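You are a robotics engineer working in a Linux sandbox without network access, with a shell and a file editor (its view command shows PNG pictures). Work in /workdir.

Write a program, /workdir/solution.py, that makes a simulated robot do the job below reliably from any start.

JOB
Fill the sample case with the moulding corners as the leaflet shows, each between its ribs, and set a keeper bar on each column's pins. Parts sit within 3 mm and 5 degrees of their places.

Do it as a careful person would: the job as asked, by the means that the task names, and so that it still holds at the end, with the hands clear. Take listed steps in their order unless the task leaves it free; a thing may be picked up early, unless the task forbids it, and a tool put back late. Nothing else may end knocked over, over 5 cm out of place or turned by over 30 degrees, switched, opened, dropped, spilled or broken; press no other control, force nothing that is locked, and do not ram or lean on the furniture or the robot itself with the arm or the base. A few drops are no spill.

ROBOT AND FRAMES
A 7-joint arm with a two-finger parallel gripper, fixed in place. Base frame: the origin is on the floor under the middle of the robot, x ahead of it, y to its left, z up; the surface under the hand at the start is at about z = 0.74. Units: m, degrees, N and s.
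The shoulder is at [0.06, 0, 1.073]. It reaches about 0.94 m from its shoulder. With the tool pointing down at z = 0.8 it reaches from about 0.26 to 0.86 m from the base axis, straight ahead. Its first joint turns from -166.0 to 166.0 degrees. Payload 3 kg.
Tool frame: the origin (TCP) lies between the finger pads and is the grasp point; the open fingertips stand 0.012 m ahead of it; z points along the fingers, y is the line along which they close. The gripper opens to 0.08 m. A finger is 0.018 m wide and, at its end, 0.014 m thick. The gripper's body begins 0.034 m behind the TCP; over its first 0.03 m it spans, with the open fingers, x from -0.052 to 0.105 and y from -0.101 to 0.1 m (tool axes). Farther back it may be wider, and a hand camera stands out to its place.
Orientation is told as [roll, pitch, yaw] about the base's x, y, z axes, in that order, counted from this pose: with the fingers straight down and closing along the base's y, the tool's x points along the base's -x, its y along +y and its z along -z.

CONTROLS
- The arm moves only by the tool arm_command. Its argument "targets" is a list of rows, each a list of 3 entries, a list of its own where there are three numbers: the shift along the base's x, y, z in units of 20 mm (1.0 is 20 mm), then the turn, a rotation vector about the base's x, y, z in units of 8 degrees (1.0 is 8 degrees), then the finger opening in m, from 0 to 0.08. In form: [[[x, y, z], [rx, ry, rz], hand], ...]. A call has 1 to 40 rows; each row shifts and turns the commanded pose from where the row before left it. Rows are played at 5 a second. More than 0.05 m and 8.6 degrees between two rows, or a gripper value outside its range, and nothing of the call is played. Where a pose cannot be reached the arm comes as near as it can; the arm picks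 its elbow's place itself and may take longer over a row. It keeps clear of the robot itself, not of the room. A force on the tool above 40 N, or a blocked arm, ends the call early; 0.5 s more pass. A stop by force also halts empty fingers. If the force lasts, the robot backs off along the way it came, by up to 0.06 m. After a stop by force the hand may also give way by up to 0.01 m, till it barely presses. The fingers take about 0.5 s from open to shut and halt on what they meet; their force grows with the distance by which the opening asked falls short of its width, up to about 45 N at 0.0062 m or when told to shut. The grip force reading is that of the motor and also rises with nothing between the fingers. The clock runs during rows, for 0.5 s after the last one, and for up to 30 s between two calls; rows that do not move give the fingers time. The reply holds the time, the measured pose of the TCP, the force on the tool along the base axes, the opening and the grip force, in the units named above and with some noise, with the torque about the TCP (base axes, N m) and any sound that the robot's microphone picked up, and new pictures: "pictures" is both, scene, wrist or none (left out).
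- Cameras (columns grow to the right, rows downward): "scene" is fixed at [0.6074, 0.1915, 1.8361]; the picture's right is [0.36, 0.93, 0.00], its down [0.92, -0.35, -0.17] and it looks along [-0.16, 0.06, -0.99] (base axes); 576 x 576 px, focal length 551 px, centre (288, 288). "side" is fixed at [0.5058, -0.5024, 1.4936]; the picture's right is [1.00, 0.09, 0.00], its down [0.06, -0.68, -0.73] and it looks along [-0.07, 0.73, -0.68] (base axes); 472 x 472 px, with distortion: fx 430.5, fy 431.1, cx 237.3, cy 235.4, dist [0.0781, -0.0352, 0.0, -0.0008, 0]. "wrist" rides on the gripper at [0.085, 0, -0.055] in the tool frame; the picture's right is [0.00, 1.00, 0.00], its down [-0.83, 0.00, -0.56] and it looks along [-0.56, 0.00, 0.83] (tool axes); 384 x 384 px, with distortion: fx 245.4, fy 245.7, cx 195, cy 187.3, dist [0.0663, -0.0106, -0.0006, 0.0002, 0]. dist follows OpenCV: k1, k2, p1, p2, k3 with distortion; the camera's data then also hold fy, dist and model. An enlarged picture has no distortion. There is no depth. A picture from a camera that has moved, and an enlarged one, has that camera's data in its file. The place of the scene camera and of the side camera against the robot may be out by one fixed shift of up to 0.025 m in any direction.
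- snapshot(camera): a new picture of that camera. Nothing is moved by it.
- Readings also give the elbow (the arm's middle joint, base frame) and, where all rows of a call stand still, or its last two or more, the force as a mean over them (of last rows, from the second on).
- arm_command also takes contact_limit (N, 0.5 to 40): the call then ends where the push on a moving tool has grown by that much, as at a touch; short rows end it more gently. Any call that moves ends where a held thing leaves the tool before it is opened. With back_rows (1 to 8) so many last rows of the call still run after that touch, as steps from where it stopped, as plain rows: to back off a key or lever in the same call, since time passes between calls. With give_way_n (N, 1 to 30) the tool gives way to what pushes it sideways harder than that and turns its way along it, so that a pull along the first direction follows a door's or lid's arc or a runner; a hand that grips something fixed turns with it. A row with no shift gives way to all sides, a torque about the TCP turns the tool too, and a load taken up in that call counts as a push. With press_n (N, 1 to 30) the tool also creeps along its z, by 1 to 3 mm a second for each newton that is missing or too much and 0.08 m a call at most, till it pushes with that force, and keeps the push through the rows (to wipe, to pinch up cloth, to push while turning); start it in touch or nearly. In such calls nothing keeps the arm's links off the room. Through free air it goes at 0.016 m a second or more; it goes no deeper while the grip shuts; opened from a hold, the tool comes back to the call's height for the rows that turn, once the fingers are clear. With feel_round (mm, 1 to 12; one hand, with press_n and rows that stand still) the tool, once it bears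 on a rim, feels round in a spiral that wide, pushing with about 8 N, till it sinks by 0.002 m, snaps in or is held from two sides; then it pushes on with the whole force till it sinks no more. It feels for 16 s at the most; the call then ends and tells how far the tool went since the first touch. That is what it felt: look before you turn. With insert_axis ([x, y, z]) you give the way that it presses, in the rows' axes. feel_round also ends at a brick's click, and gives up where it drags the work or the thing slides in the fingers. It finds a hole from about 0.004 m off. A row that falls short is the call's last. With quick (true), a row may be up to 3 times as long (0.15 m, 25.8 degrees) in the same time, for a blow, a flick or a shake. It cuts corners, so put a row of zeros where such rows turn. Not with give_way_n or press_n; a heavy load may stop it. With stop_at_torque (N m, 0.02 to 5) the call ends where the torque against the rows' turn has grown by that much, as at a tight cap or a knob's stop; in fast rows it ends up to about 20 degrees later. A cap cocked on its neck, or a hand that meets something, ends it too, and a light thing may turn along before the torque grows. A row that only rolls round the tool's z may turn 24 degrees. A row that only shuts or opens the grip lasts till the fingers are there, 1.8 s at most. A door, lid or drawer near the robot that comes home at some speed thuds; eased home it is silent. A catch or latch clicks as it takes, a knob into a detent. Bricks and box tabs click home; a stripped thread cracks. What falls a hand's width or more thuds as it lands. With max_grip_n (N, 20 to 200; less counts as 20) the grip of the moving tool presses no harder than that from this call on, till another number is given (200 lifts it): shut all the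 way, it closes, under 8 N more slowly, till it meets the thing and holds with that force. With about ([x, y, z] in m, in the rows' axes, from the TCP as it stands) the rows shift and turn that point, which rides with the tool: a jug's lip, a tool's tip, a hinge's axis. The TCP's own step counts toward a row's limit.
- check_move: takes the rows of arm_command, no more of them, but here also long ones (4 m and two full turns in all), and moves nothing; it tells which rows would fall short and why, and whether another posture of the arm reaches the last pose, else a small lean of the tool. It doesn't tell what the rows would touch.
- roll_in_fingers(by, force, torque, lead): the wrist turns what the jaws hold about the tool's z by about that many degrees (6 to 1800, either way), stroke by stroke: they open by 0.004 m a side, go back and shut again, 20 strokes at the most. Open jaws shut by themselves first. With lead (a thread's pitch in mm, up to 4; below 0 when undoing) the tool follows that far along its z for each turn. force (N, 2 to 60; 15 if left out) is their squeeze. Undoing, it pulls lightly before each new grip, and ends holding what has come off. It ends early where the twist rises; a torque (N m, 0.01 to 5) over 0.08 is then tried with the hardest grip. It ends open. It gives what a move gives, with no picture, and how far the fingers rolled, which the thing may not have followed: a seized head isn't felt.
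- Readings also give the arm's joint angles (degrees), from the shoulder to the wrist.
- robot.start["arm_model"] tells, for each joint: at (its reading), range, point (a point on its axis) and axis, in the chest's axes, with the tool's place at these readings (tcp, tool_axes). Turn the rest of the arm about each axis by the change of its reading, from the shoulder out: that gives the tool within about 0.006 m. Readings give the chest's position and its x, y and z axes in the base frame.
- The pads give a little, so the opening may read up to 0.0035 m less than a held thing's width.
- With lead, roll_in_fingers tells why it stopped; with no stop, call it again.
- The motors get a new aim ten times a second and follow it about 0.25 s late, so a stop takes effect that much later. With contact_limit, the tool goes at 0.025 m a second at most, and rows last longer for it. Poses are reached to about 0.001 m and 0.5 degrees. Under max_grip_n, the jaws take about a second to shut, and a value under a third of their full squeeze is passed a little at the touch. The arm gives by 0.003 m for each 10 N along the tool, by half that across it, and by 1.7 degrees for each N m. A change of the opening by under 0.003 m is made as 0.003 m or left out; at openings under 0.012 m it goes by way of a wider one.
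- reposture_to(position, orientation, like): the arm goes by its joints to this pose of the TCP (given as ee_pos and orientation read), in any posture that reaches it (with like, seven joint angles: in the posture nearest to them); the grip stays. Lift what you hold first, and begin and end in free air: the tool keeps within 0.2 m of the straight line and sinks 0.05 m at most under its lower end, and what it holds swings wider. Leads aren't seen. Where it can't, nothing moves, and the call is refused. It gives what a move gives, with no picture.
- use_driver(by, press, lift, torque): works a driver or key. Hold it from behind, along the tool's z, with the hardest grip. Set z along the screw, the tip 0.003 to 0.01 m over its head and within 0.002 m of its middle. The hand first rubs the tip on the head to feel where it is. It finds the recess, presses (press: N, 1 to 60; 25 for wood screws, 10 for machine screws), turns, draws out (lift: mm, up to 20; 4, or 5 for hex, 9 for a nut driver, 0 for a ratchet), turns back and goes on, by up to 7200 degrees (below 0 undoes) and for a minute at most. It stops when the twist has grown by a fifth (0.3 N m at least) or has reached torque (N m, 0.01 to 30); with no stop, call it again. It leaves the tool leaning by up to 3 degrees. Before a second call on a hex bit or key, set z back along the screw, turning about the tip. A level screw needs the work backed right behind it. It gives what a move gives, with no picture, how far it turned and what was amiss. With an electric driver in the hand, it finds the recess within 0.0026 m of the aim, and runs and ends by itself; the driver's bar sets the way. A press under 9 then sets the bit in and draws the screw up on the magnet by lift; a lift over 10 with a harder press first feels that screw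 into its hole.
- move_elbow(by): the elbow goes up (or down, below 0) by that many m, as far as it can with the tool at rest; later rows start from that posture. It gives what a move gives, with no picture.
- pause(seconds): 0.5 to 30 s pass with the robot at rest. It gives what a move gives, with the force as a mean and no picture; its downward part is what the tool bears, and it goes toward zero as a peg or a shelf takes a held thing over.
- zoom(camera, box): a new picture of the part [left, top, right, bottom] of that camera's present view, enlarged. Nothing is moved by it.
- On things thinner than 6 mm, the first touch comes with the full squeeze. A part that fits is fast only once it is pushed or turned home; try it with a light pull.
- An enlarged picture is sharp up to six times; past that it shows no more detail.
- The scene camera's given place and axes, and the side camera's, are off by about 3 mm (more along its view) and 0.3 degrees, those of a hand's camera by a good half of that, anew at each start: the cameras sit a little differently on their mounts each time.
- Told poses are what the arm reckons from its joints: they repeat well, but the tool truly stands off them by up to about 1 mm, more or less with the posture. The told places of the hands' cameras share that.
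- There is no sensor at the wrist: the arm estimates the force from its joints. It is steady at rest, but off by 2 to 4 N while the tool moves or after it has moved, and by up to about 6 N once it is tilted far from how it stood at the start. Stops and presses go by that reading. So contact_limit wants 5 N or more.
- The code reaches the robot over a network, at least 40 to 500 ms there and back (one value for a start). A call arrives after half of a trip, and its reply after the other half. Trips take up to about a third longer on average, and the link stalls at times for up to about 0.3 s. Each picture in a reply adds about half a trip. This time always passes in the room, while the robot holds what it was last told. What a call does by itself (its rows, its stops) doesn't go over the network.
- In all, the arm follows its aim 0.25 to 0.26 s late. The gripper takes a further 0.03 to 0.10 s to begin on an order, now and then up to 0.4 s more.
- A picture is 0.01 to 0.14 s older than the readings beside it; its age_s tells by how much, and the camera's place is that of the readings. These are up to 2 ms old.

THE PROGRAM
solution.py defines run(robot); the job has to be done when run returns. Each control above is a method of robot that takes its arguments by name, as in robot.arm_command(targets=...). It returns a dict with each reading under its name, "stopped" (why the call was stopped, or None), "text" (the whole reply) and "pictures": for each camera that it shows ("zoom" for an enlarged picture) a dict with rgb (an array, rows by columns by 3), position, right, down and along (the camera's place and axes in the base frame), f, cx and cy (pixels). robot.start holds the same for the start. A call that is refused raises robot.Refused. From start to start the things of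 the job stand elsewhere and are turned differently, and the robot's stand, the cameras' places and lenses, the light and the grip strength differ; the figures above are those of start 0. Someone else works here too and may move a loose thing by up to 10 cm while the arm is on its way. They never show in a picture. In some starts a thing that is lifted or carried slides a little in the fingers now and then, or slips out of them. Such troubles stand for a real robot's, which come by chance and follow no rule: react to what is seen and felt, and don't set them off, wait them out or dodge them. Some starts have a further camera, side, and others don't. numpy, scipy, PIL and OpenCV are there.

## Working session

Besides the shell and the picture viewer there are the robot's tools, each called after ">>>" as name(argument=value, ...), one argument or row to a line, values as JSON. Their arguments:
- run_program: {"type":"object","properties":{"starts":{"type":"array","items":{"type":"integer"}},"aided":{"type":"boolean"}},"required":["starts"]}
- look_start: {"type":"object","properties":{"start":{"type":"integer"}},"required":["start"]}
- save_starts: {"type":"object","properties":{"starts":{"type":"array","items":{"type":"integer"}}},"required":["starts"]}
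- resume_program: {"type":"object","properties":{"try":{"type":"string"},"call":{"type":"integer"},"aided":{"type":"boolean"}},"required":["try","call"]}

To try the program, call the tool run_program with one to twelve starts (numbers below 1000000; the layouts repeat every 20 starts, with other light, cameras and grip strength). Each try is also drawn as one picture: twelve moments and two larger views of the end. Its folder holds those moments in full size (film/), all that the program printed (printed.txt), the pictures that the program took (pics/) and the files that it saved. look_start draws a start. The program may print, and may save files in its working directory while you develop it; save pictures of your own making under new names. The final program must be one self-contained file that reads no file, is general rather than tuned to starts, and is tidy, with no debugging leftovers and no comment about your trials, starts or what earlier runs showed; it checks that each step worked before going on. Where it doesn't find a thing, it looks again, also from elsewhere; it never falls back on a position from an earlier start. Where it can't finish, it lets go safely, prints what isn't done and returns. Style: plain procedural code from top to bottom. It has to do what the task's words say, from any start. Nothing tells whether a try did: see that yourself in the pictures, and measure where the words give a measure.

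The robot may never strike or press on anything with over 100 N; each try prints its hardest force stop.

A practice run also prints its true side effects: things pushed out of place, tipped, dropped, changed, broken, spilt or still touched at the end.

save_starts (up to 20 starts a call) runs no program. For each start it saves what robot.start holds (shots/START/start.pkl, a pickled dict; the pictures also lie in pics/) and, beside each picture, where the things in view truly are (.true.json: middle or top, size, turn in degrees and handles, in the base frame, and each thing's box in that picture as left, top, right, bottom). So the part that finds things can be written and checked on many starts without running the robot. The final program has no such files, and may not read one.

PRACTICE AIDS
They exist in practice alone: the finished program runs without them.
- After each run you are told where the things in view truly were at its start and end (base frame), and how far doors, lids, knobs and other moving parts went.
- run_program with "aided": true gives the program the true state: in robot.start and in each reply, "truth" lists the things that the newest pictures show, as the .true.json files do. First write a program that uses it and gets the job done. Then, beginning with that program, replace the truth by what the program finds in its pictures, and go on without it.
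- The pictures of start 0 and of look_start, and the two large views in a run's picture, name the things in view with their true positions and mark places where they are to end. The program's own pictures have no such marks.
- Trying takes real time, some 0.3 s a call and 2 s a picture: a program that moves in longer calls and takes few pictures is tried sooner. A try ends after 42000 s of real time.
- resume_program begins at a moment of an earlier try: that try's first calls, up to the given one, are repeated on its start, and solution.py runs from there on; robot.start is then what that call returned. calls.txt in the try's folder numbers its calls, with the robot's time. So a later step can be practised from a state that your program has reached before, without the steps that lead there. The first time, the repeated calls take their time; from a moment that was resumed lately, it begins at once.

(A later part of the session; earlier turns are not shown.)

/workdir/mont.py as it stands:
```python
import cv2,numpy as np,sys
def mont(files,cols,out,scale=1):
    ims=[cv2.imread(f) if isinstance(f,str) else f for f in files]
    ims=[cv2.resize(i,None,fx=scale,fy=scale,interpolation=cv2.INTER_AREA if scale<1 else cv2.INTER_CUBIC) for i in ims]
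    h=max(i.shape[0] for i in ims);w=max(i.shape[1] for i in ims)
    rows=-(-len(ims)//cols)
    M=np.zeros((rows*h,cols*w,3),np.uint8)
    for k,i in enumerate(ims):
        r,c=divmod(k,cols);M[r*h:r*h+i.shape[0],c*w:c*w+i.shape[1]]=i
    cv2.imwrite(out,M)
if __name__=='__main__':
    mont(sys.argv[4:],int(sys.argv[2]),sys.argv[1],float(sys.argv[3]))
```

View /workdir/v/a.png

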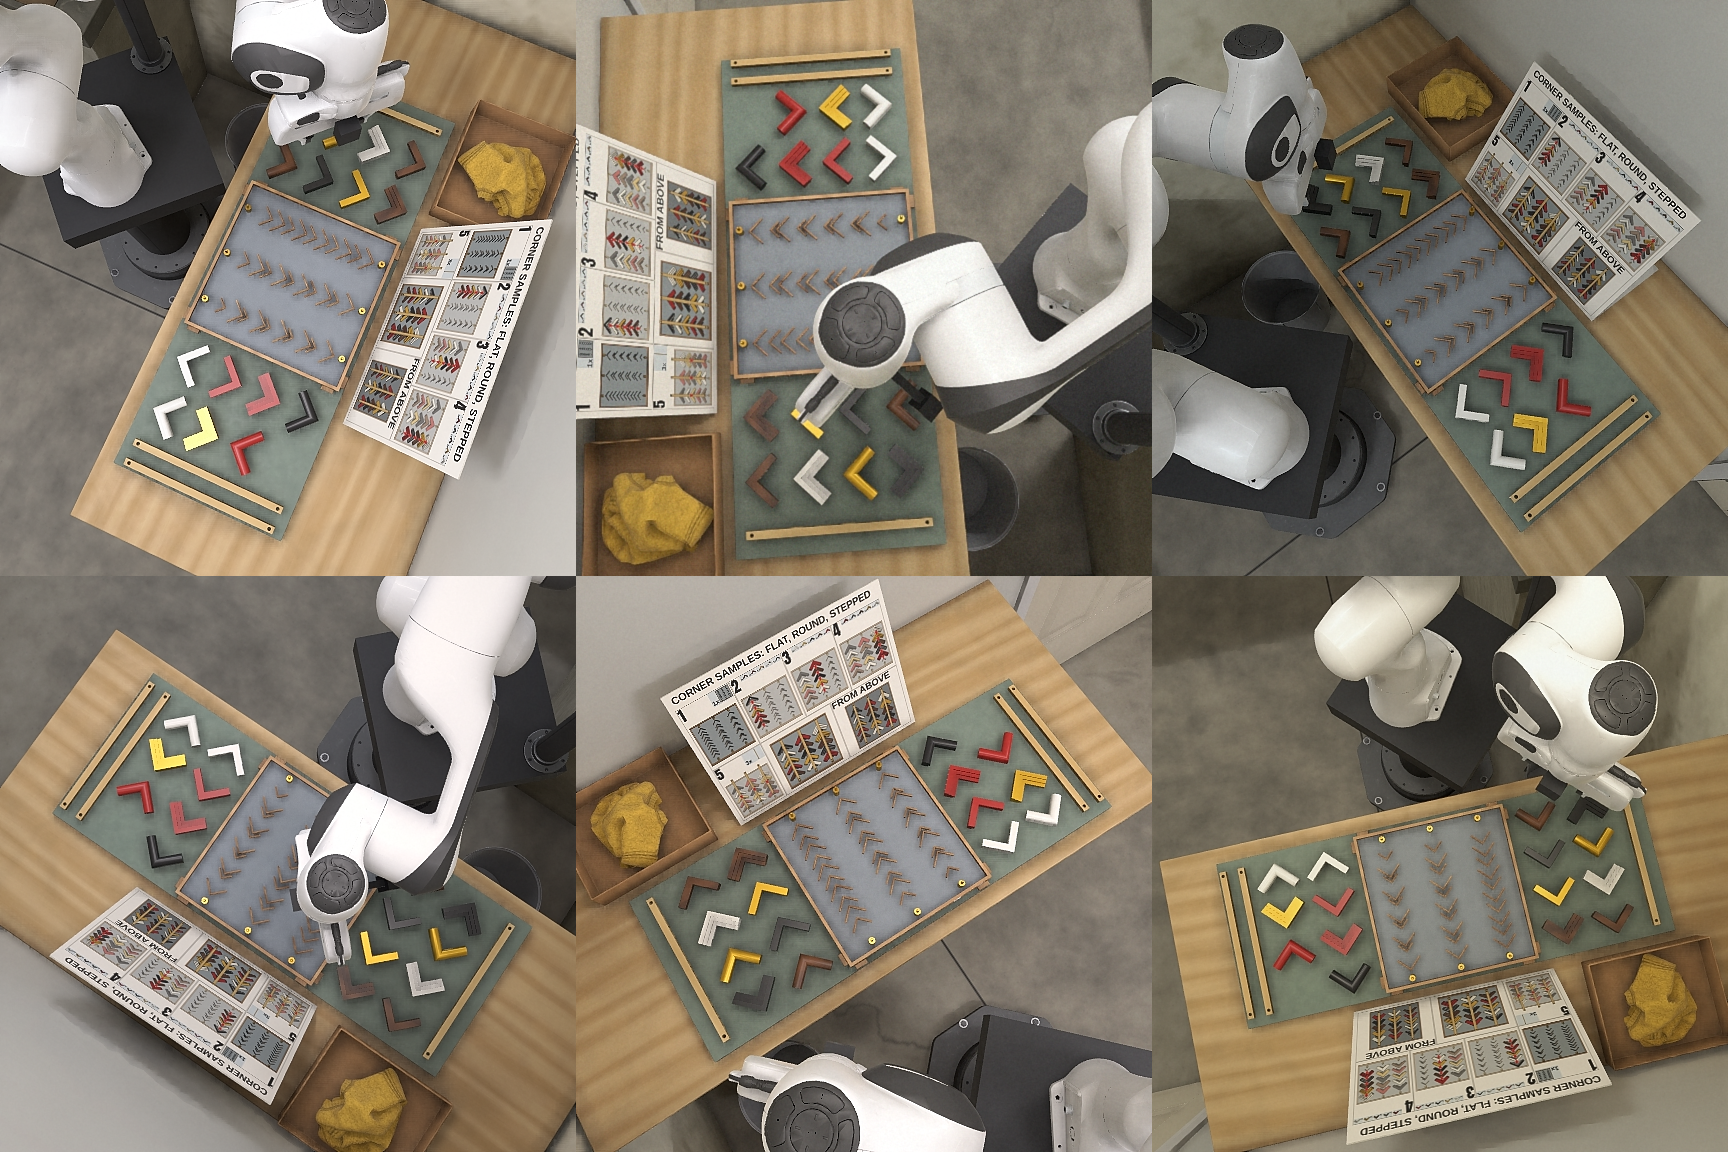

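View /workdir/v/b.png

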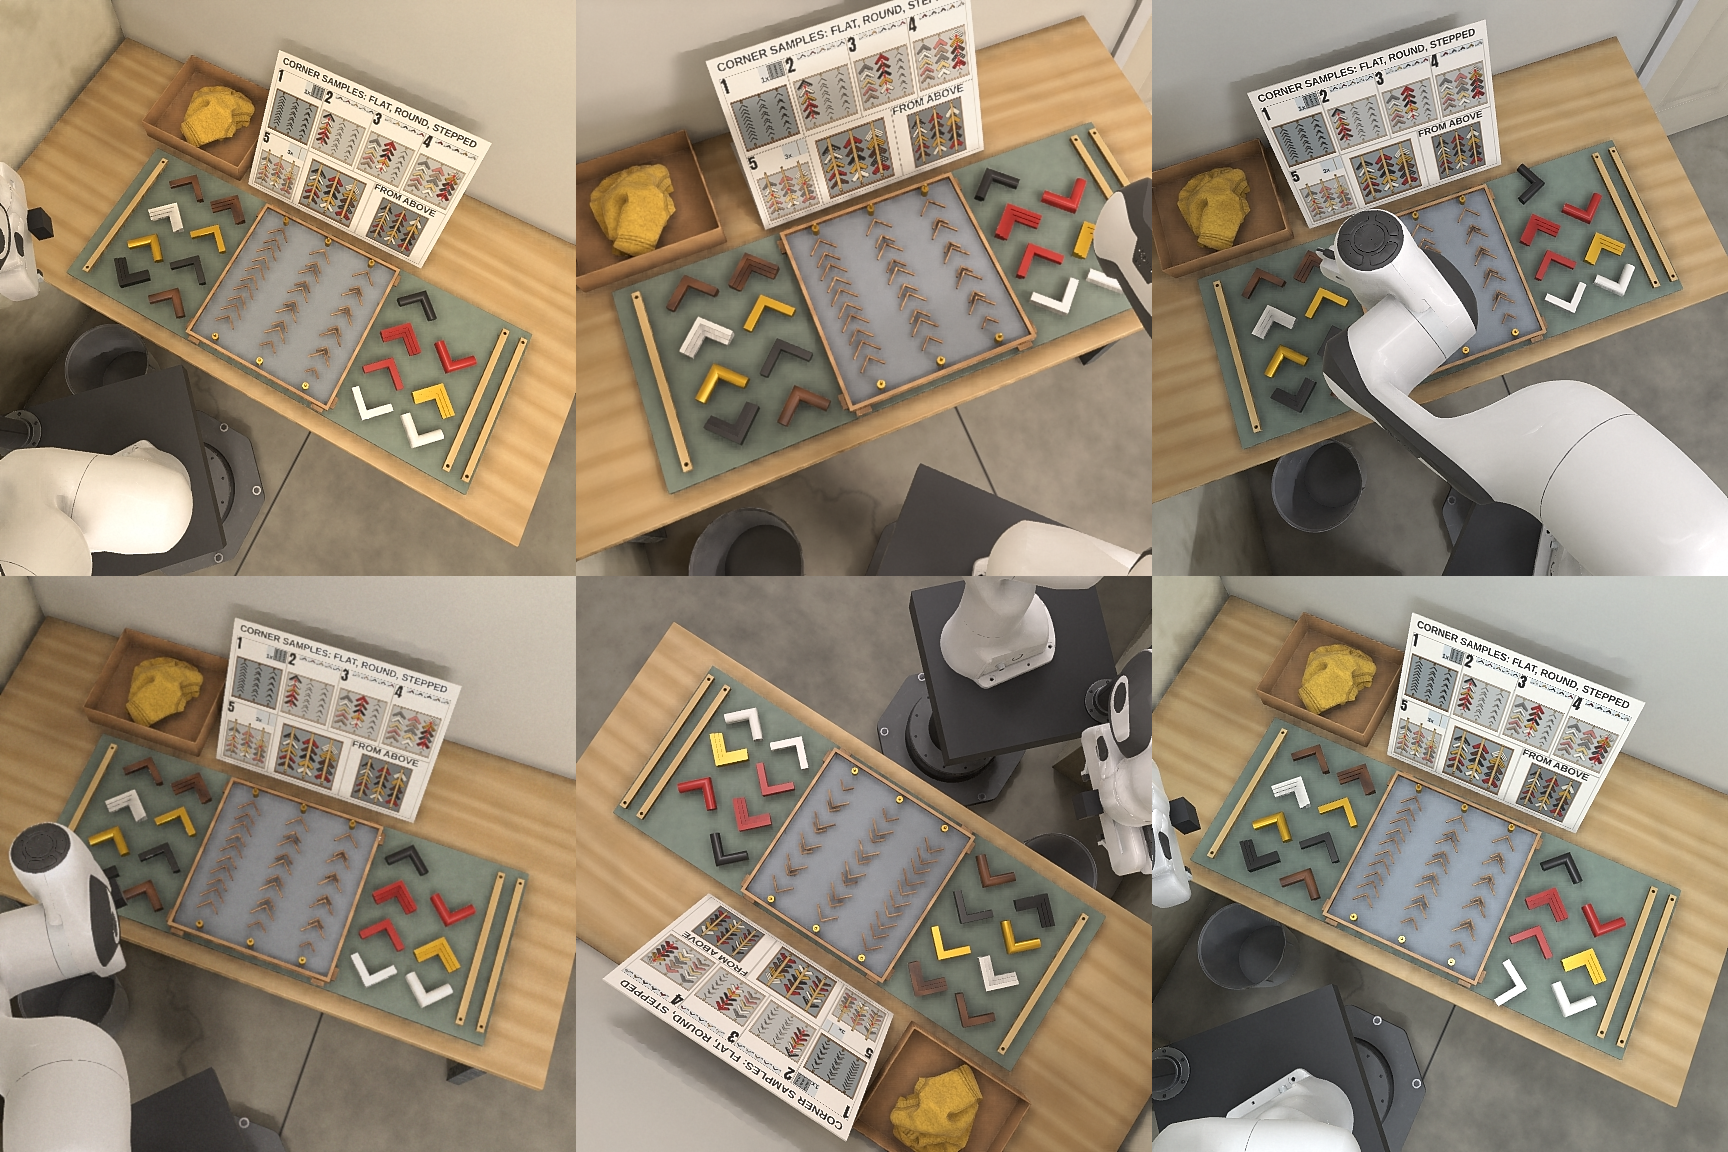

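View /workdir/v/c.png

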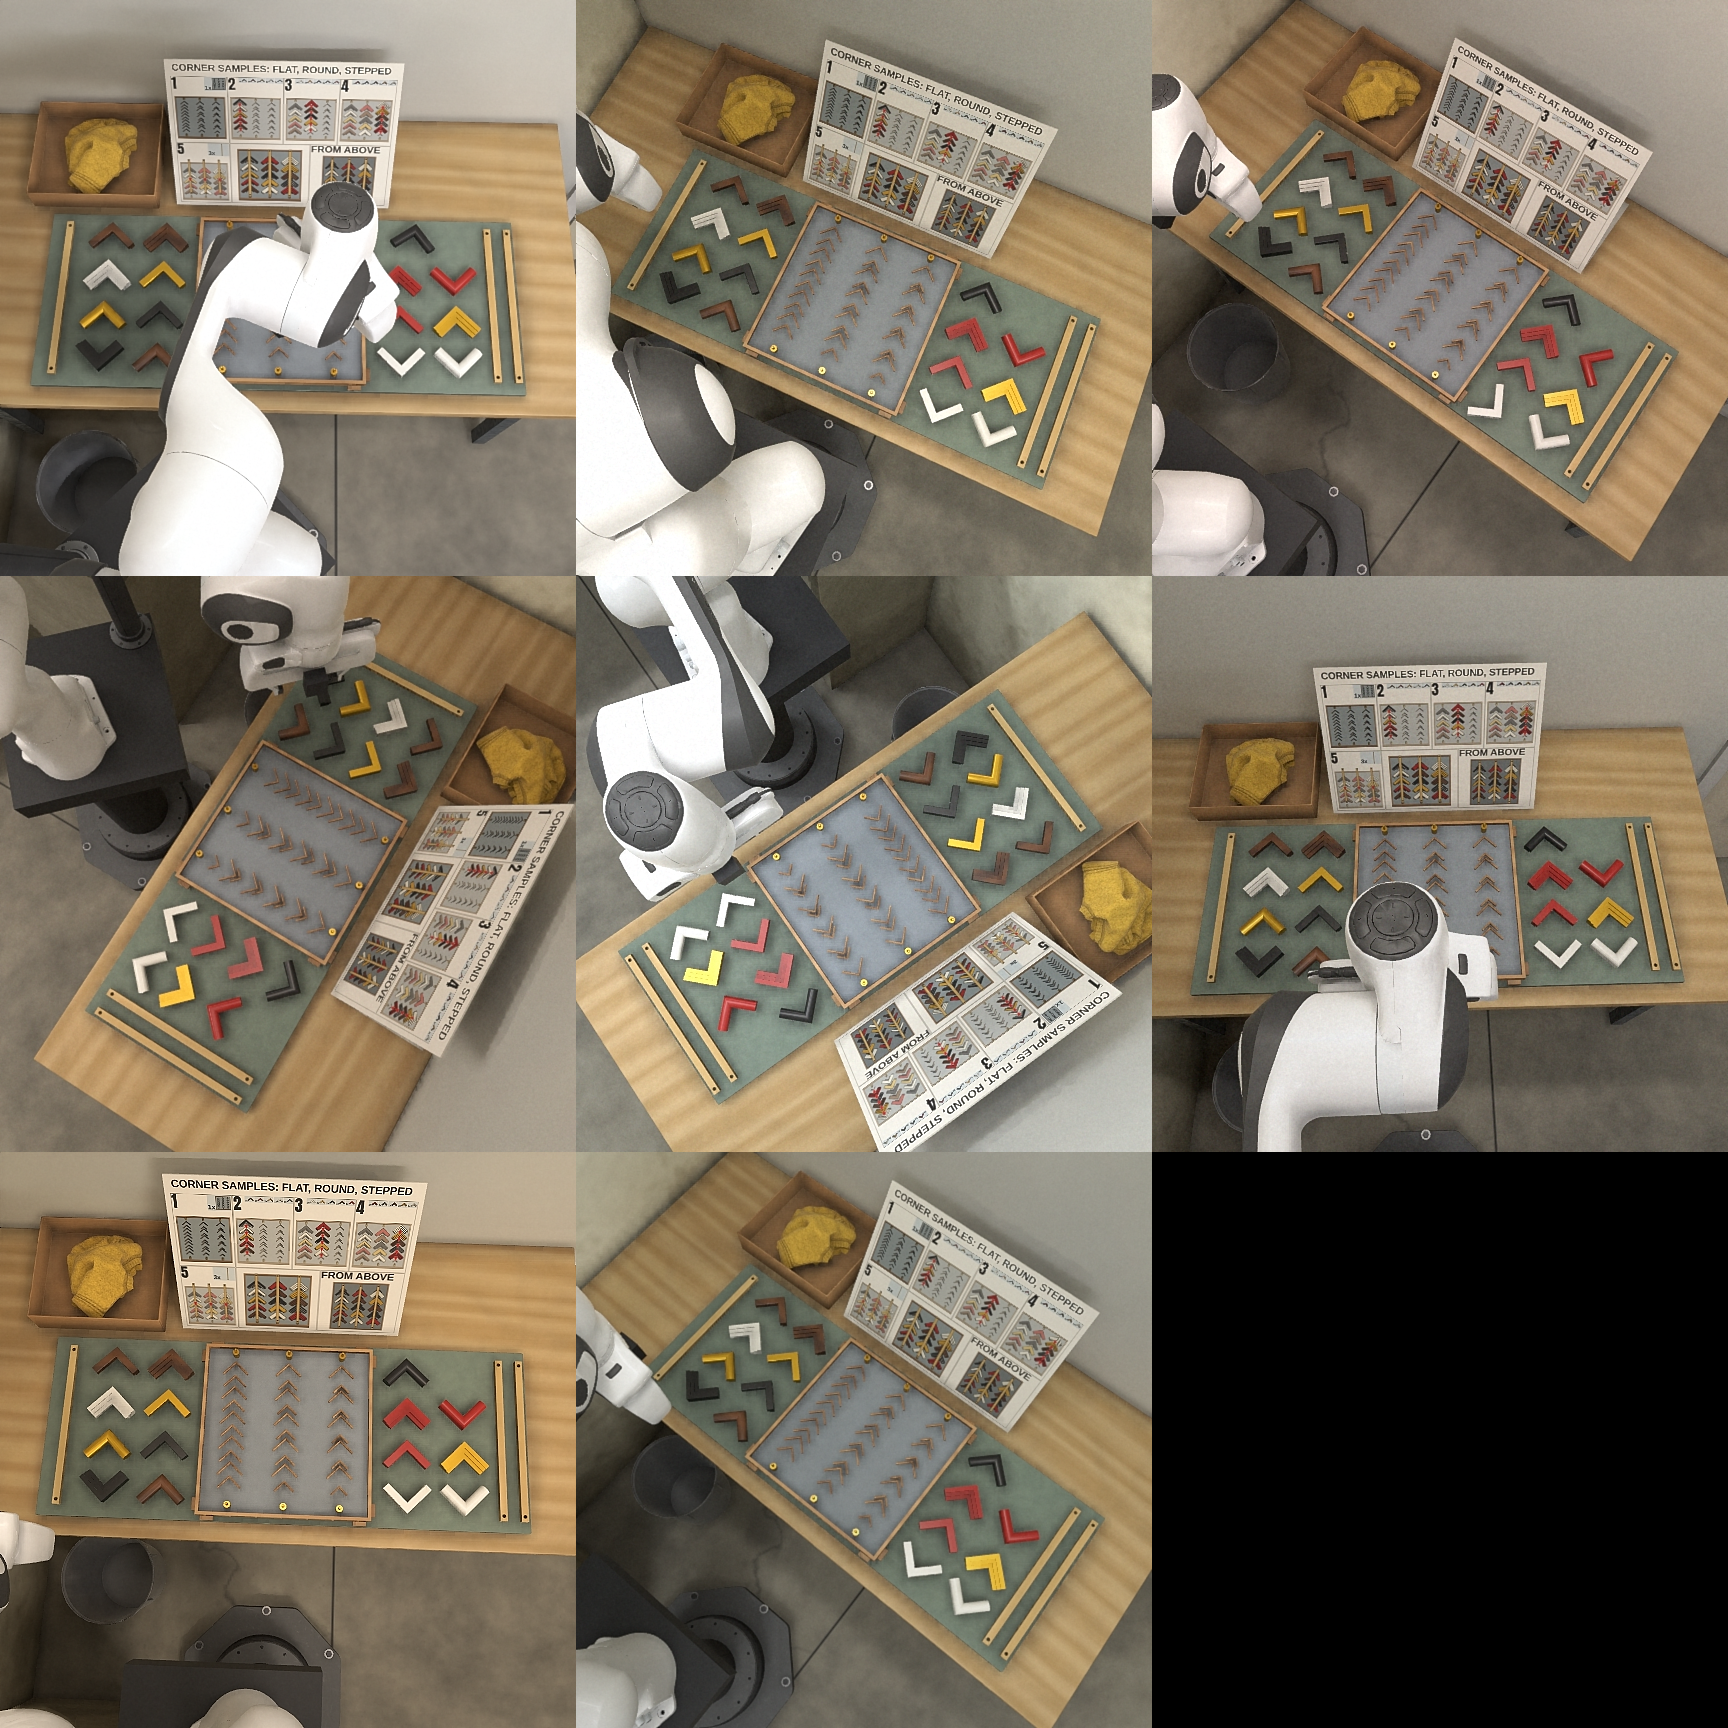

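```bash
cd /workdir; cat > t.py <<'E'
import json,glob,pickle,numpy as np
for s in range(20):
    T={}
    for f in glob.glob(f'shots/{s}/pics/*.true.json'):
        j=json.load(open(f))
        for t in j['things']:
            T[(t['name'],tuple(t['centre']))]=t
        ks=set(j.keys())
    d=pickle.load(open(f'shots/{s}/start.pkl','rb'))
    fb=[t for t in T.values() if t['name'].startswith('round red')][0]
    print(s,len(T),fb['centre'],fb['yaw'],d['ee_pos'],d['orientation'],d['joint angles'],d['chest position'],list(d['pictures']),d['pictures']['scene']['position'],d['pictures']['scene']['f'],d['pictures']['wrist']['f'])
    print('   ',set(t['name'] for t in T.values() if 'corner' not in t['name']))
    if s in(4,18):
        for t in T.values(): print(t)
E
python t.py
cat > solution.py <<'E'
import numpy as np
def run(robot):
    print(robot.start.get('truth'))
    for box in ([160,10,430,190],[160,30,300,125],[290,35,430,125],[230,110,325,185],[315,110,410,185],[165,105,250,185],[185,180,385,380],[195,185,295,285],[285,185,385,285],[185,280,285,380],[280,280,380,380],[40,180,200,370],[370,195,540,385],[80,185,200,305],[375,235,495,375]):
        r=robot.zoom(camera='scene',box=box)
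        p=r['pictures']['zoom']
        print(box,p['rgb'].shape,{k:v for k,v in p.items() if k!='rgb'}, r['text'])
    print(r.keys())
E
```

```text
0 16 [0.677, 0.072, 0.76] 135.0 [0.2506, 0.4001, 1.0267] [0.0, 0.0, 0.0] [63.7, -14.8, 0.8, 141.9, 0.2, 52.9, 64.4] [-0.0001, -0.0, 1.0732] ['scene', 'wrist', 'side'] [0.6074 0.1915 1.8361] 551.4 245.4
    {'keeper bar'}
1 16 [0.642, 0.107, 0.76] 135.0 [0.2239, 0.3801, 1.0523] [0.0, 0.0, 0.0] [65.7, -22.0, 1.0, 144.6, 0.4, 57.4, 66.3] [0.0, 0.0001, 1.0732] ['scene', 'wrist', 'side'] [0.1765 0.4408 1.8285] 613.2 245.4
    {'keeper bar'}
2 16 [0.606, 0.142, 0.76] 135.0 [0.1026, 0.4071, 1.0236] [0.1, 0.0, 0.1] [75.0, -20.9, 8.9, 148.0, 4.0, 52.7, 80.8] [-0.0001, -0.0001, 1.0731] ['scene', 'wrist', 'side'] [ 0.3852 -0.0505  1.7916] 533.8 245.4
    {'keeper bar'}
3 16 [0.642, 0.107, 0.76] 135.0 [0.3419, 0.3851, 1.0402] [0.1, 0.0, -0.1] [53.6, -10.0, 0.2, 134.8, 0.1, 55.1, 53.9] [0.0001, -0.0, 1.0729] ['scene', 'wrist', 'side'] [0.3985 0.4421 2.1998] 738.1 245.4
    {'keeper bar'}
4 16 [0.677, 0.284, 0.76] 135.0 [0.0226, 0.4575, 1.0941] [0.0, 0.0, 0.0] [60.8, -19.2, 31.4, 132.7, 11.0, 64.3, 85.8] [-0.0001, 0.0, 1.073] ['scene', 'wrist', 'side'] [0.1176 0.4375 1.8247] 569.0 245.4
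    {'keeper bar'}
{'name': 'flat black corner sample', 'centre': [0.231, 0.617, 0.76], 'size': [0.088, 0.054, 0.016], 'yaw': -45.0, 'tilt': 0, 'foot_top_z': [0.752, 0.768], 'box': [194, 341, 235, 376]}
{'name': 'flat white corner sample', 'centre': [0.489, 0.244, 0.76], 'size': [0.088, 0.054, 0.016], 'yaw': 135.0, 'tilt': 0, 'foot_top_z': [0.752, 0.768], 'box': [405, 245, 443, 278]}
{'name': 'flat gold corner sample', 'centre': [0.288, 0.674, 0.76], 'size': [0.088, 0.054, 0.016], 'yaw': -45.0, 'tilt': 0, 'foot_top_z': [0.752, 0.768], 'box': [172, 306, 213, 340]}
{'name': 'flat red corner sample', 'centre': [0.547, 0.302, 0.76], 'size': [0.088, 0.054, 0.016], 'yaw': -45.0, 'tilt': 0, 'foot_top_z': [0.752, 0.768], 'box': [391, 221, 428, 253]}
{'name': 'flat brown corner sample', 'centre': [0.27, 0.805, 0.76], 'size': [0.088, 0.054, 0.016], 'yaw': -45.0, 'tilt': 0, 'foot_top_z': [0.752, 0.768], 'box': [102, 300, 145, 334]}
{'name': 'keeper bar', 'centre': [0.124, 0.777, 0.757], 'size': [0.013, 0.304, 0.01], 'yaw': -45.0, 'tilt': 0, 'foot_top_z': [0.752, 0.762], 'box': [70, 322, 155, 467]}
{'name': 'round red corner sample', 'centre': [0.677, 0.284, 0.76], 'size': [0.088, 0.057, 0.017], 'yaw': 135.0, 'tilt': 0, 'foot_top_z': [0.752, 0.769], 'box': [401, 156, 437, 188]}
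{'name': 'round brown corner sample', 'centre': [0.174, 0.56, 0.76], 'size': [0.088, 0.057, 0.017], 'yaw': -45.0, 'tilt': 0, 'foot_top_z': [0.752, 0.769], 'box': [216, 377, 257, 413]}
{'name': 'round black corner sample', 'centre': [0.659, 0.414, 0.76], 'size': [0.088, 0.057, 0.017], 'yaw': -45.0, 'tilt': 0, 'foot_top_z': [0.752, 0.769], 'box': [345, 160, 381, 191]}
{'name': 'round gold corner sample', 'centre': [0.156, 0.691, 0.76], 'size': [0.088, 0.057, 0.017], 'yaw': -45.0, 'tilt': 0, 'foot_top_z': [0.752, 0.769], 'box': [144, 371, 187, 407]}
{'name': 'round white corner sample', 'centre': [0.564, 0.171, 0.76], 'size': [0.088, 0.057, 0.017], 'yaw': 135.0, 'tilt': 0, 'foot_top_z': [0.752, 0.769], 'box': [448, 218, 485, 251]}
{'name': 'keeper bar', 'centre': [0.697, 0.204, 0.757], 'size': [0.013, 0.304, 0.01], 'yaw': -45.0, 'tilt': 0, 'foot_top_z': [0.752, 0.762], 'box': [417, 117, 513, 237]}
{'name': 'stepped white corner sample', 'centre': [0.212, 0.746, 0.76], 'size': [0.088, 0.059, 0.017], 'yaw': -45.0, 'tilt': 0, 'foot_top_z': [0.752, 0.769], 'box': [122, 335, 166, 370]}
{'name': 'stepped gold corner sample', 'centre': [0.619, 0.226, 0.76], 'size': [0.088, 0.059, 0.017], 'yaw': -45.0, 'tilt': 0, 'foot_top_z': [0.752, 0.769], 'box': [434, 194, 471, 227]}
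{'name': 'stepped brown corner sample', 'centre': [0.342, 0.729, 0.76], 'size': [0.088, 0.059, 0.017], 'yaw': -45.0, 'tilt': 0, 'foot_top_z': [0.752, 0.769], 'box': [151, 271, 192, 306]}
{'name': 'stepped black corner sample', 'centre': [0.101, 0.635, 0.76], 'size': [0.088, 0.059, 0.017], 'yaw': 135.0, 'tilt': 0, 'foot_top_z': [0.752, 0.769], 'box': [156, 399, 199, 436]}
5 16 [0.642, 0.107, 0.76] 135.0 [0.1418, 0.3499, 1.0787] [0.0, 0.1, 0.0] [76.2, -34.2, 0.5, 150.3, 0.4, 63.9, 76.4] [0.0, 0.0, 1.073] ['scene', 'wrist', 'side'] [0.4096 0.3144 1.8604] 526.0 245.4
    {'keeper bar'}
6 16 [0.677, 0.072, 0.76] 135.0 [0.0179, 0.389, 1.0316] [0.0, -0.1, 0.1] [66.2, -28.2, 29.2, 149.8, 16.0, 56.2, 83.4] [0.0, -0.0002, 1.0729] ['scene', 'wrist', 'side'] [ 0.3094 -0.0478  1.8162] 539.7 245.4
    {'keeper bar'}
7 16 [0.677, 0.142, 0.76] 135.0 [0.4699, 0.0271, 0.9967] [-0.1, 0.0, 0.1] [2.4, -17.8, 1.4, 149.7, 0.5, 48.1, 3.4] [-0.0001, 0.0, 1.073] ['scene', 'wrist', 'side'] [0.0193 0.243  1.7845] 669.0 245.4
    {'keeper bar'}
8 16 [0.642, 0.248, 0.76] 135.0 [0.2709, 0.4765, 1.0036] [0.0, 0.0, 0.0] [65.7, 0.1, 0.4, 129.0, 0.0, 50.9, 66.2] [-0.0001, -0.0001, 1.073] ['scene', 'wrist', 'side'] [0.1263 0.339  1.83  ] 554.4 245.4
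    {'keeper bar'}
9 16 [0.677, 0.284, 0.76] 135.0 [0.1032, 0.4435, 1.0332] [0.0, 0.0, 0.0] [71.6, -15.2, 12.5, 140.9, 4.0, 54.0, 81.3] [-0.0001, -0.0, 1.0731] ['scene', 'wrist', 'side'] [0.2289 0.0287 2.1309] 763.5 245.4
    {'keeper bar'}
10 16 [0.642, 0.178, 0.76] 135.0 [0.0294, 0.3882, 1.032] [0.1, 0.1, -0.2] [65.5, -28.4, 28.3, 150.1, 15.8, 56.3, 82.1] [0.0, 0.0002, 1.0729] ['scene', 'wrist', 'side'] [0.3965 0.4456 1.8546] 572.1 245.4
    {'keeper bar'}
11 16 [0.677, 0.142, 0.76] 135.0 [0.0722, 0.4261, 1.0952] [0.1, 0.0, 0.0] [67.7, -23.5, 18.9, 138.2, 8.3, 64.4, 81.5] [-0.0, 0.0001, 1.073] ['scene', 'wrist', 'side'] [0.3329 0.0916 1.8365] 567.9 245.4
    {'keeper bar'}
12 16 [0.677, 0.072, 0.76] 135.0 [0.3863, 0.139, 1.0969] [0.0, 0.0, 0.0] [23.2, -36.0, -0.1, 148.9, -0.1, 67.1, 23.1] [0.0, 0.0, 1.0731] ['scene', 'wrist', 'side'] [ 0.0764 -0.086   2.1304] 769.9 245.4
    {'keeper bar'}
13 16 [0.479, -0.328, 0.76] 90.0 [0.3958, 0.396, 1.0112] [-0.1, 0.0, 0.1] [49.1, -0.8, 0.6, 128.8, -0.1, 52.0, 49.7] [0.0001, -0.0001, 1.0729] ['scene', 'wrist', 'side'] [ 0.2009 -0.1179  1.8356] 566.2 245.4
    {'keeper bar'}
14 16 [0.689, -0.376, 0.76] 3.0 [0.4763, 0.2801, 1.0419] [0.0, 0.0, 0.1] [33.8, -5.9, 0.1, 130.0, 0.0, 55.9, 33.8] [0.0, 0.0, 1.0731] ['scene', 'wrist', 'side'] [ 0.2309 -0.3448  2.1266] 737.4 245.4
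    {'keeper bar'}
15 16 [0.642, 0.178, 0.76] 135.0 [0.1713, 0.455, 0.9915] [-0.1, 0.0, 0.0] [76.0, -7.3, 0.3, 139.8, 0.0, 47.6, 76.2] [-0.0001, -0.0001, 1.0729] ['scene', 'wrist', 'side'] [0.6213 0.3059 1.8223] 566.8 245.4
    {'keeper bar'}
16 16 [0.629, -0.378, 0.76] 90.0 [0.4462, -0.1909, 1.0644] [0.0, 0.0, -0.1] [0.2, -21.8, -25.0, 140.5, -10.4, 59.8, -17.8] [-0.0001, -0.0001, 1.0729] ['scene', 'wrist', 'side'] [ 0.6495 -0.091   1.8548] 569.1 245.4
    {'keeper bar'}
17 16 [0.679, -0.378, 0.76] 90.0 [0.3846, -0.0174, 1.0869] [0.0, 0.0, 0.1] [3.5, -42.1, -5.9, 154.2, -4.2, 67.8, 0.7] [-0.0001, 0.0001, 1.073] ['scene', 'wrist', 'side'] [ 0.234  -0.0452  1.7898] 567.0 245.4
    {'keeper bar'}
18 16 [0.629, -0.378, 0.76] 90.0 [0.3542, 0.3322, 1.0356] [0.0, 0.0, 0.1] [53.6, -15.5, -5.0, 141.1, -1.6, 54.3, 49.6] [0.0, 0.0002, 1.0731] ['scene', 'wrist', 'side'] [ 0.3443 -0.0615  1.8404] 591.6 245.4
    {'keeper bar'}
{'name': 'flat black corner sample', 'centre': [0.55, 0.173, 0.76], 'size': [0.088, 0.054, 0.016], 'yaw': -90.0, 'tilt': 0, 'foot_top_z': [0.752, 0.768], 'box': [140, 279, 188, 309]}
{'name': 'flat white corner sample', 'centre': [0.468, -0.273, 0.76], 'size': [0.088, 0.054, 0.016], 'yaw': 90.0, 'tilt': 0, 'foot_top_z': [0.752, 0.768], 'box': [382, 331, 431, 362]}
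{'name': 'flat gold corner sample', 'centre': [0.63, 0.173, 0.76], 'size': [0.088, 0.054, 0.016], 'yaw': -90.0, 'tilt': 0, 'foot_top_z': [0.752, 0.768], 'box': [144, 237, 192, 266]}
{'name': 'flat red corner sample', 'centre': [0.55, -0.273, 0.76], 'size': [0.088, 0.054, 0.016], 'yaw': -90.0, 'tilt': 0, 'foot_top_z': [0.752, 0.768], 'box': [382, 288, 431, 318]}
{'name': 'flat brown corner sample', 'centre': [0.71, 0.278, 0.76], 'size': [0.088, 0.054, 0.016], 'yaw': -90.0, 'tilt': 0, 'foot_top_z': [0.752, 0.768], 'box': [92, 195, 140, 224]}
{'name': 'keeper bar', 'centre': [0.587, 0.362, 0.757], 'size': [0.013, 0.304, 0.01], 'yaw': -90.0, 'tilt': 0, 'foot_top_z': [0.752, 0.762], 'box': [52, 193, 80, 352]}
{'name': 'round red corner sample', 'centre': [0.629, -0.378, 0.76], 'size': [0.088, 0.057, 0.017], 'yaw': 90.0, 'tilt': 0, 'foot_top_z': [0.752, 0.769], 'box': [438, 248, 486, 279]}
{'name': 'round brown corner sample', 'centre': [0.469, 0.173, 0.76], 'size': [0.088, 0.057, 0.017], 'yaw': -90.0, 'tilt': 0, 'foot_top_z': [0.752, 0.769], 'box': [136, 322, 185, 354]}
{'name': 'round black corner sample', 'centre': [0.709, -0.273, 0.76], 'size': [0.088, 0.057, 0.017], 'yaw': -90.0, 'tilt': 0, 'foot_top_z': [0.752, 0.769], 'box': [383, 206, 430, 236]}
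{'name': 'round gold corner sample', 'centre': [0.549, 0.278, 0.76], 'size': [0.088, 0.057, 0.017], 'yaw': -90.0, 'tilt': 0, 'foot_top_z': [0.752, 0.769], 'box': [83, 277, 132, 308]}
{'name': 'round white corner sample', 'centre': [0.469, -0.378, 0.76], 'size': [0.088, 0.057, 0.017], 'yaw': 90.0, 'tilt': 0, 'foot_top_z': [0.752, 0.769], 'box': [439, 332, 489, 364]}
{'name': 'keeper bar', 'centre': [0.587, -0.448, 0.757], 'size': [0.013, 0.304, 0.01], 'yaw': -90.0, 'tilt': 0, 'foot_top_z': [0.752, 0.762], 'box': [493, 209, 508, 370]}
{'name': 'stepped white corner sample', 'centre': [0.627, 0.278, 0.76], 'size': [0.088, 0.059, 0.017], 'yaw': -90.0, 'tilt': 0, 'foot_top_z': [0.752, 0.769], 'box': [87, 235, 136, 267]}
{'name': 'stepped gold corner sample', 'centre': [0.547, -0.378, 0.76], 'size': [0.088, 0.059, 0.017], 'yaw': -90.0, 'tilt': 0, 'foot_top_z': [0.752, 0.769], 'box': [439, 290, 489, 323]}
{'name': 'stepped brown corner sample', 'centre': [0.707, 0.173, 0.76], 'size': [0.088, 0.059, 0.017], 'yaw': -90.0, 'tilt': 0, 'foot_top_z': [0.752, 0.769], 'box': [147, 197, 195, 229]}
{'name': 'stepped black corner sample', 'centre': [0.471, 0.278, 0.76], 'size': [0.088, 0.059, 0.017], 'yaw': 90.0, 'tilt': 0, 'foot_top_z': [0.752, 0.769], 'box': [79, 317, 129, 351]}
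19 16 [0.679, -0.378, 0.76] 90.0 [0.425, 0.2344, 1.0222] [0.0, 0.0, 0.0] [32.7, -16.1, 0.1, 143.9, 0.0, 52.2, 32.7] [-0.0001, -0.0001, 1.0729] ['scene', 'wrist', 'side'] [ 0.3926 -0.2425  1.8219] 563.9 245.4
    {'keeper bar'}
```

>>> run_program(
  starts=[18],
  aided=true,
)

```text
start 18: the program ran to its end; ended at 8 s after 15 calls; force stops 0; side effects: none; picture: runs/002_start18/film.png
truly, at the start (base frame, m): flat black corner sample middle [0.55, 0.173, 0.76], turned -90.0 degrees; flat white corner sample middle [0.468, -0.273, 0.76], turned 90.0 degrees; flat gold corner sample middle [0.63, 0.173, 0.76], turned -90.0 degrees; flat red corner sample middle [0.55, -0.273, 0.76], turned -90.0 degrees; flat brown corner sample middle [0.71, 0.278, 0.76], turned -90.0 degrees; keeper bar middle [0.587, 0.362, 0.757], turned -90.0 degrees; round red corner sample middle [0.629, -0.378, 0.76], turned 90.0 degrees; round brown corner sample middle [0.469, 0.173, 0.76], turned -90.0 degrees; round black corner sample middle [0.709, -0.273, 0.76], turned -90.0 degrees; round gold corner sample middle [0.549, 0.278, 0.76], turned -90.0 degrees; round white corner sample middle [0.469, -0.378, 0.76], turned 90.0 degrees; keeper bar middle [0.587, -0.448, 0.757], turned -90.0 degrees; stepped white corner sample middle [0.627, 0.278, 0.76], turned -90.0 degrees; stepped gold corner sample middle [0.547, -0.378, 0.76], turned -90.0 degrees; stepped brown corner sample middle [0.707, 0.173, 0.76], turned -90.0 degrees; stepped black corner sample middle [0.471, 0.278, 0.76], turned 90.0 degrees
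truly, at the end (base frame, m): flat black corner sample middle [0.55, 0.173, 0.76], turned -90.0 degrees; flat white corner sample middle [0.468, -0.273, 0.76], turned 90.0 degrees; flat gold corner sample middle [0.63, 0.173, 0.76], turned -90.0 degrees; flat red corner sample middle [0.55, -0.273, 0.76], turned -90.0 degrees; flat brown corner sample middle [0.71, 0.278, 0.76], turned -90.0 degrees; keeper bar middle [0.587, 0.362, 0.757], turned -90.0 degrees; round red corner sample middle [0.629, -0.378, 0.76], turned 90.0 degrees; round brown corner sample middle [0.469, 0.173, 0.76], turned -90.0 degrees; round black corner sample middle [0.709, -0.273, 0.76], turned -90.0 degrees; round gold corner sample middle [0.549, 0.278, 0.76], turned -90.0 degrees; round white corner sample middle [0.469, -0.378, 0.76], turned 90.0 degrees; keeper bar middle [0.587, -0.448, 0.757], turned -90.0 degrees; stepped white corner sample middle [0.627, 0.278, 0.76], turned -90.0 degrees; stepped gold corner sample middle [0.547, -0.378, 0.76], turned -90.0 degrees; stepped brown corner sample middle [0.707, 0.173, 0.76], turned -90.0 degrees; stepped black corner sample middle [0.471, 0.278, 0.76], turned 90.0 degrees
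762, -0.0396, -0.213 ]), 'along': array([ 0.2128,  0.0086, -0.977 ]), 'f': 3407.8, 'cx': 535.7, 'cy': 593.3, 'age_s': 0.028} 5.76 times; it has an f, cx and cy of its own
[285, 185, 385, 285] (576, 576, 3) {'position': array([ 0.3443, -0.0615,  1.8404]), 'right': array([ 0.0405, -0.9992,  0.    ]), 'down': array([-0.9762, -0.0396, -0.213 ]), 'along': array([ 0.2128,  0.0086, -0.977 ]), 'f': 3407.8, 'cx': 17.3, 'cy': 593.3, 'age_s': 0.044} 5.76 times; it has an f, cx and cy of its own
[185, 280, 285, 380] (576, 576, 3) {'position': array([ 0.3443, -0.0615,  1.8404]), 'right': array([ 0.0405, -0.9992,  0.    ]), 'down': array([-0.9762, -0.0396, -0.213 ]), 'along': array([ 0.2128,  0.0086, -0.977 ]), 'f': 3407.8, 'cx': 593.3, 'cy': 46.1, 'age_s': 0.026} 5.76 times; it has an f, cx and cy of its own
[280, 280, 380, 380] (576, 576, 3) {'position': array([ 0.3443, -0.0615,  1.8404]), 'right': array([ 0.0405, -0.9992,  0.    ]), 'down': array([-0.9762, -0.0396, -0.213 ]), 'along': array([ 0.2128,  0.0086, -0.977 ]), 'f': 3407.8, 'cx': 46.1, 'cy': 46.1, 'age_s': 0.042} 5.76 times; it has an f, cx and cy of its own
[40, 180, 200, 370] (576, 576, 3) {'position': array([ 0.3443, -0.0615,  1.8404]), 'right': array([ 0.0405, -0.9992,  0.    ]), 'down': array([-0.9762, -0.0396, -0.213 ]), 'along': array([ 0.2128,  0.0086, -0.977 ]), 'f': 1793.6, 'cx': 797.3, 'cy': 327.4, 'age_s': 0.024} 3.03 times; it has an f, cx and cy of its own
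[370, 195, 540, 385] (576, 576, 3) {'position': array([ 0.3443, -0.0615,  1.8404]), 'right': array([ 0.0405, -0.9992,  0.    ]), 'down': array([-0.9762, -0.0396, -0.213 ]), 'along': array([ 0.2128,  0.0086, -0.977 ]), 'f': 1793.6, 'cx': -218.3, 'cy': 281.9, 'age_s': 0.04} 3.03 times; it has an f, cx and cy of its own
[80, 185, 200, 305] (576, 576, 3) {'position': array([ 0.3443, -0.0615,  1.8404]), 'right': array([ 0.0405, -0.9992,  0.    ]), 'down': array([-0.9762, -0.0396, -0.213 ]), 'along': array([ 0.2128,  0.0086, -0.977 ]), 'f': 2839.8, 'cx': 998.4, 'cy': 494.4, 'age_s': 0.056} 4.80 times; it has an f, cx and cy of its own
[375, 235, 495, 375] (576, 576, 3) {'position': array([ 0.3443, -0.0615,  1.8404]), 'right': array([ 0.0405, -0.9992,  0.    ]), 'down': array([-0.9762, -0.0396, -0.213 ]), 'along': array([ 0.2128,  0.0086, -0.977 ]), 'f': 2434.1, 'cx': -316.8, 'cy': 218.1, 'age_s': 0.039} 4.11 times; it has an f, cx and cy of its own
dict_keys(['stopped', 'text', '4.11 times; it has an f, cx and cy of its own', 'truth', 'pictures'])
```

>>> look_start(
  start=18,
)

```text
time: 0.0
ee_pos: [0.3542, 0.3322, 1.0356]
orientation: [0.0, 0.0, 0.1]
force: [0.0, 0.0, 0.0]
moment: [0.0, 0.0, 0.0]
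gripper_width: 0.08
grip_force: 0.2
joint angles: [53.6, -15.5, -5.0, 141.1, -1.6, 54.3, 49.6]
elbow: [0.0629, -0.0089, 1.399]
chest position: [0.0, 0.0002, 1.0731]
chest axes: [[1.0, 0.0, 0.0], [0.0, 1.0, 0.0], [0.0, 0.0, 1.0]]
pictures: runs/003_start18/pics/000_scene.png, runs/003_start18/pics/000_wrist.png, runs/003_start18/pics/000_side.png
```

```bash
cd /workdir; ls runs/002_start18 runs/002_start18/pics; head -c 1500 runs/002_start18/printed.txt; cd runs/002_start18/pics; f=($(ls *zoom.png)); python /workdir/mont.py /workdir/v/a.png 3 1 ${f[@]:0:6};python /workdir/mont.py /workdir/v/b.png 3 1 ${f[@]:6:9}
```

```text
runs/002_start18:
calls.txt
film
film.png
pics
printed.txt
solution.py

runs/002_start18/pics:
000_scene.json
000_scene.png
000_side.json
000_side.png
000_wrist.json
000_wrist.png
001_zoom.json
001_zoom.png
002_zoom.json
002_zoom.png
003_zoom.json
003_zoom.png
004_zoom.json
004_zoom.png
005_zoom.json
005_zoom.png
006_zoom.json
006_zoom.png
007_zoom.json
007_zoom.png
008_zoom.json
008_zoom.png
009_zoom.json
009_zoom.png
010_zoom.json
010_zoom.png
012_zoom.json
012_zoom.png
013_zoom.json
013_zoom.png
014_zoom.json
014_zoom.png
015_zoom.json
015_zoom.png
016_zoom.json
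016_zoom.png
[{'name': 'flat black corner sample', 'centre': [0.55, 0.173, 0.76], 'size': [0.088, 0.054, 0.016], 'yaw': -90.0, 'tilt': 0, 'foot_top_z': [0.752, 0.768]}, {'name': 'flat white corner sample', 'centre': [0.468, -0.273, 0.76], 'size': [0.088, 0.054, 0.016], 'yaw': 90.0, 'tilt': 0, 'foot_top_z': [0.752, 0.768]}, {'name': 'flat gold corner sample', 'centre': [0.63, 0.173, 0.76], 'size': [0.088, 0.054, 0.016], 'yaw': -90.0, 'tilt': 0, 'foot_top_z': [0.752, 0.768]}, {'name': 'flat red corner sample', 'centre': [0.55, -0.273, 0.76], 'size': [0.088, 0.054, 0.016], 'yaw': -90.0, 'tilt': 0, 'foot_top_z': [0.752, 0.768]}, {'name': 'flat brown corner sample', 'centre': [0.71, 0.278, 0.76], 'size': [0.088, 0.054, 0.016], 'yaw': -90.0, 'tilt': 0, 'foot_top_z': [0.752, 0.768]}, {'name': 'keeper bar', 'centre': [0.587, 0.362, 0.757], 'size': [0.013, 0.304, 0.01], 'yaw': -90.0, 'tilt': 0, 'foot_top_z': [0.752, 0.762]}, {'name': 'round red corner sample', 'centre': [0.629, -0.378, 0.76], 'size': [0.088, 0.057, 0.017], 'yaw': 90.0, 'tilt': 0, 'foot_top_z': [0.752, 0.769]}, {'name': 'round brown corner sample', 'centre': [0.469, 0.173, 0.76], 'size': [0.088, 0.057, 0.017], 'yaw': -90.0, 'tilt': 0, 'foot_top_z': [0.752, 0.769]}, {'name': 'round black corner sample', 'centre': [0.709, -0.273, 0.76], 'size': [0.088, 0.057, 0.017], 'yaw': -90.0, 'tilt': 0, 'foot_top_z': [0.752, 0.769]}, {'name': 'round gold corner sample', 'centre': [0.549, 0.278, 0.76], 'size': [0.088, 0.057, 0.017], 'yaw': -90.0,
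```

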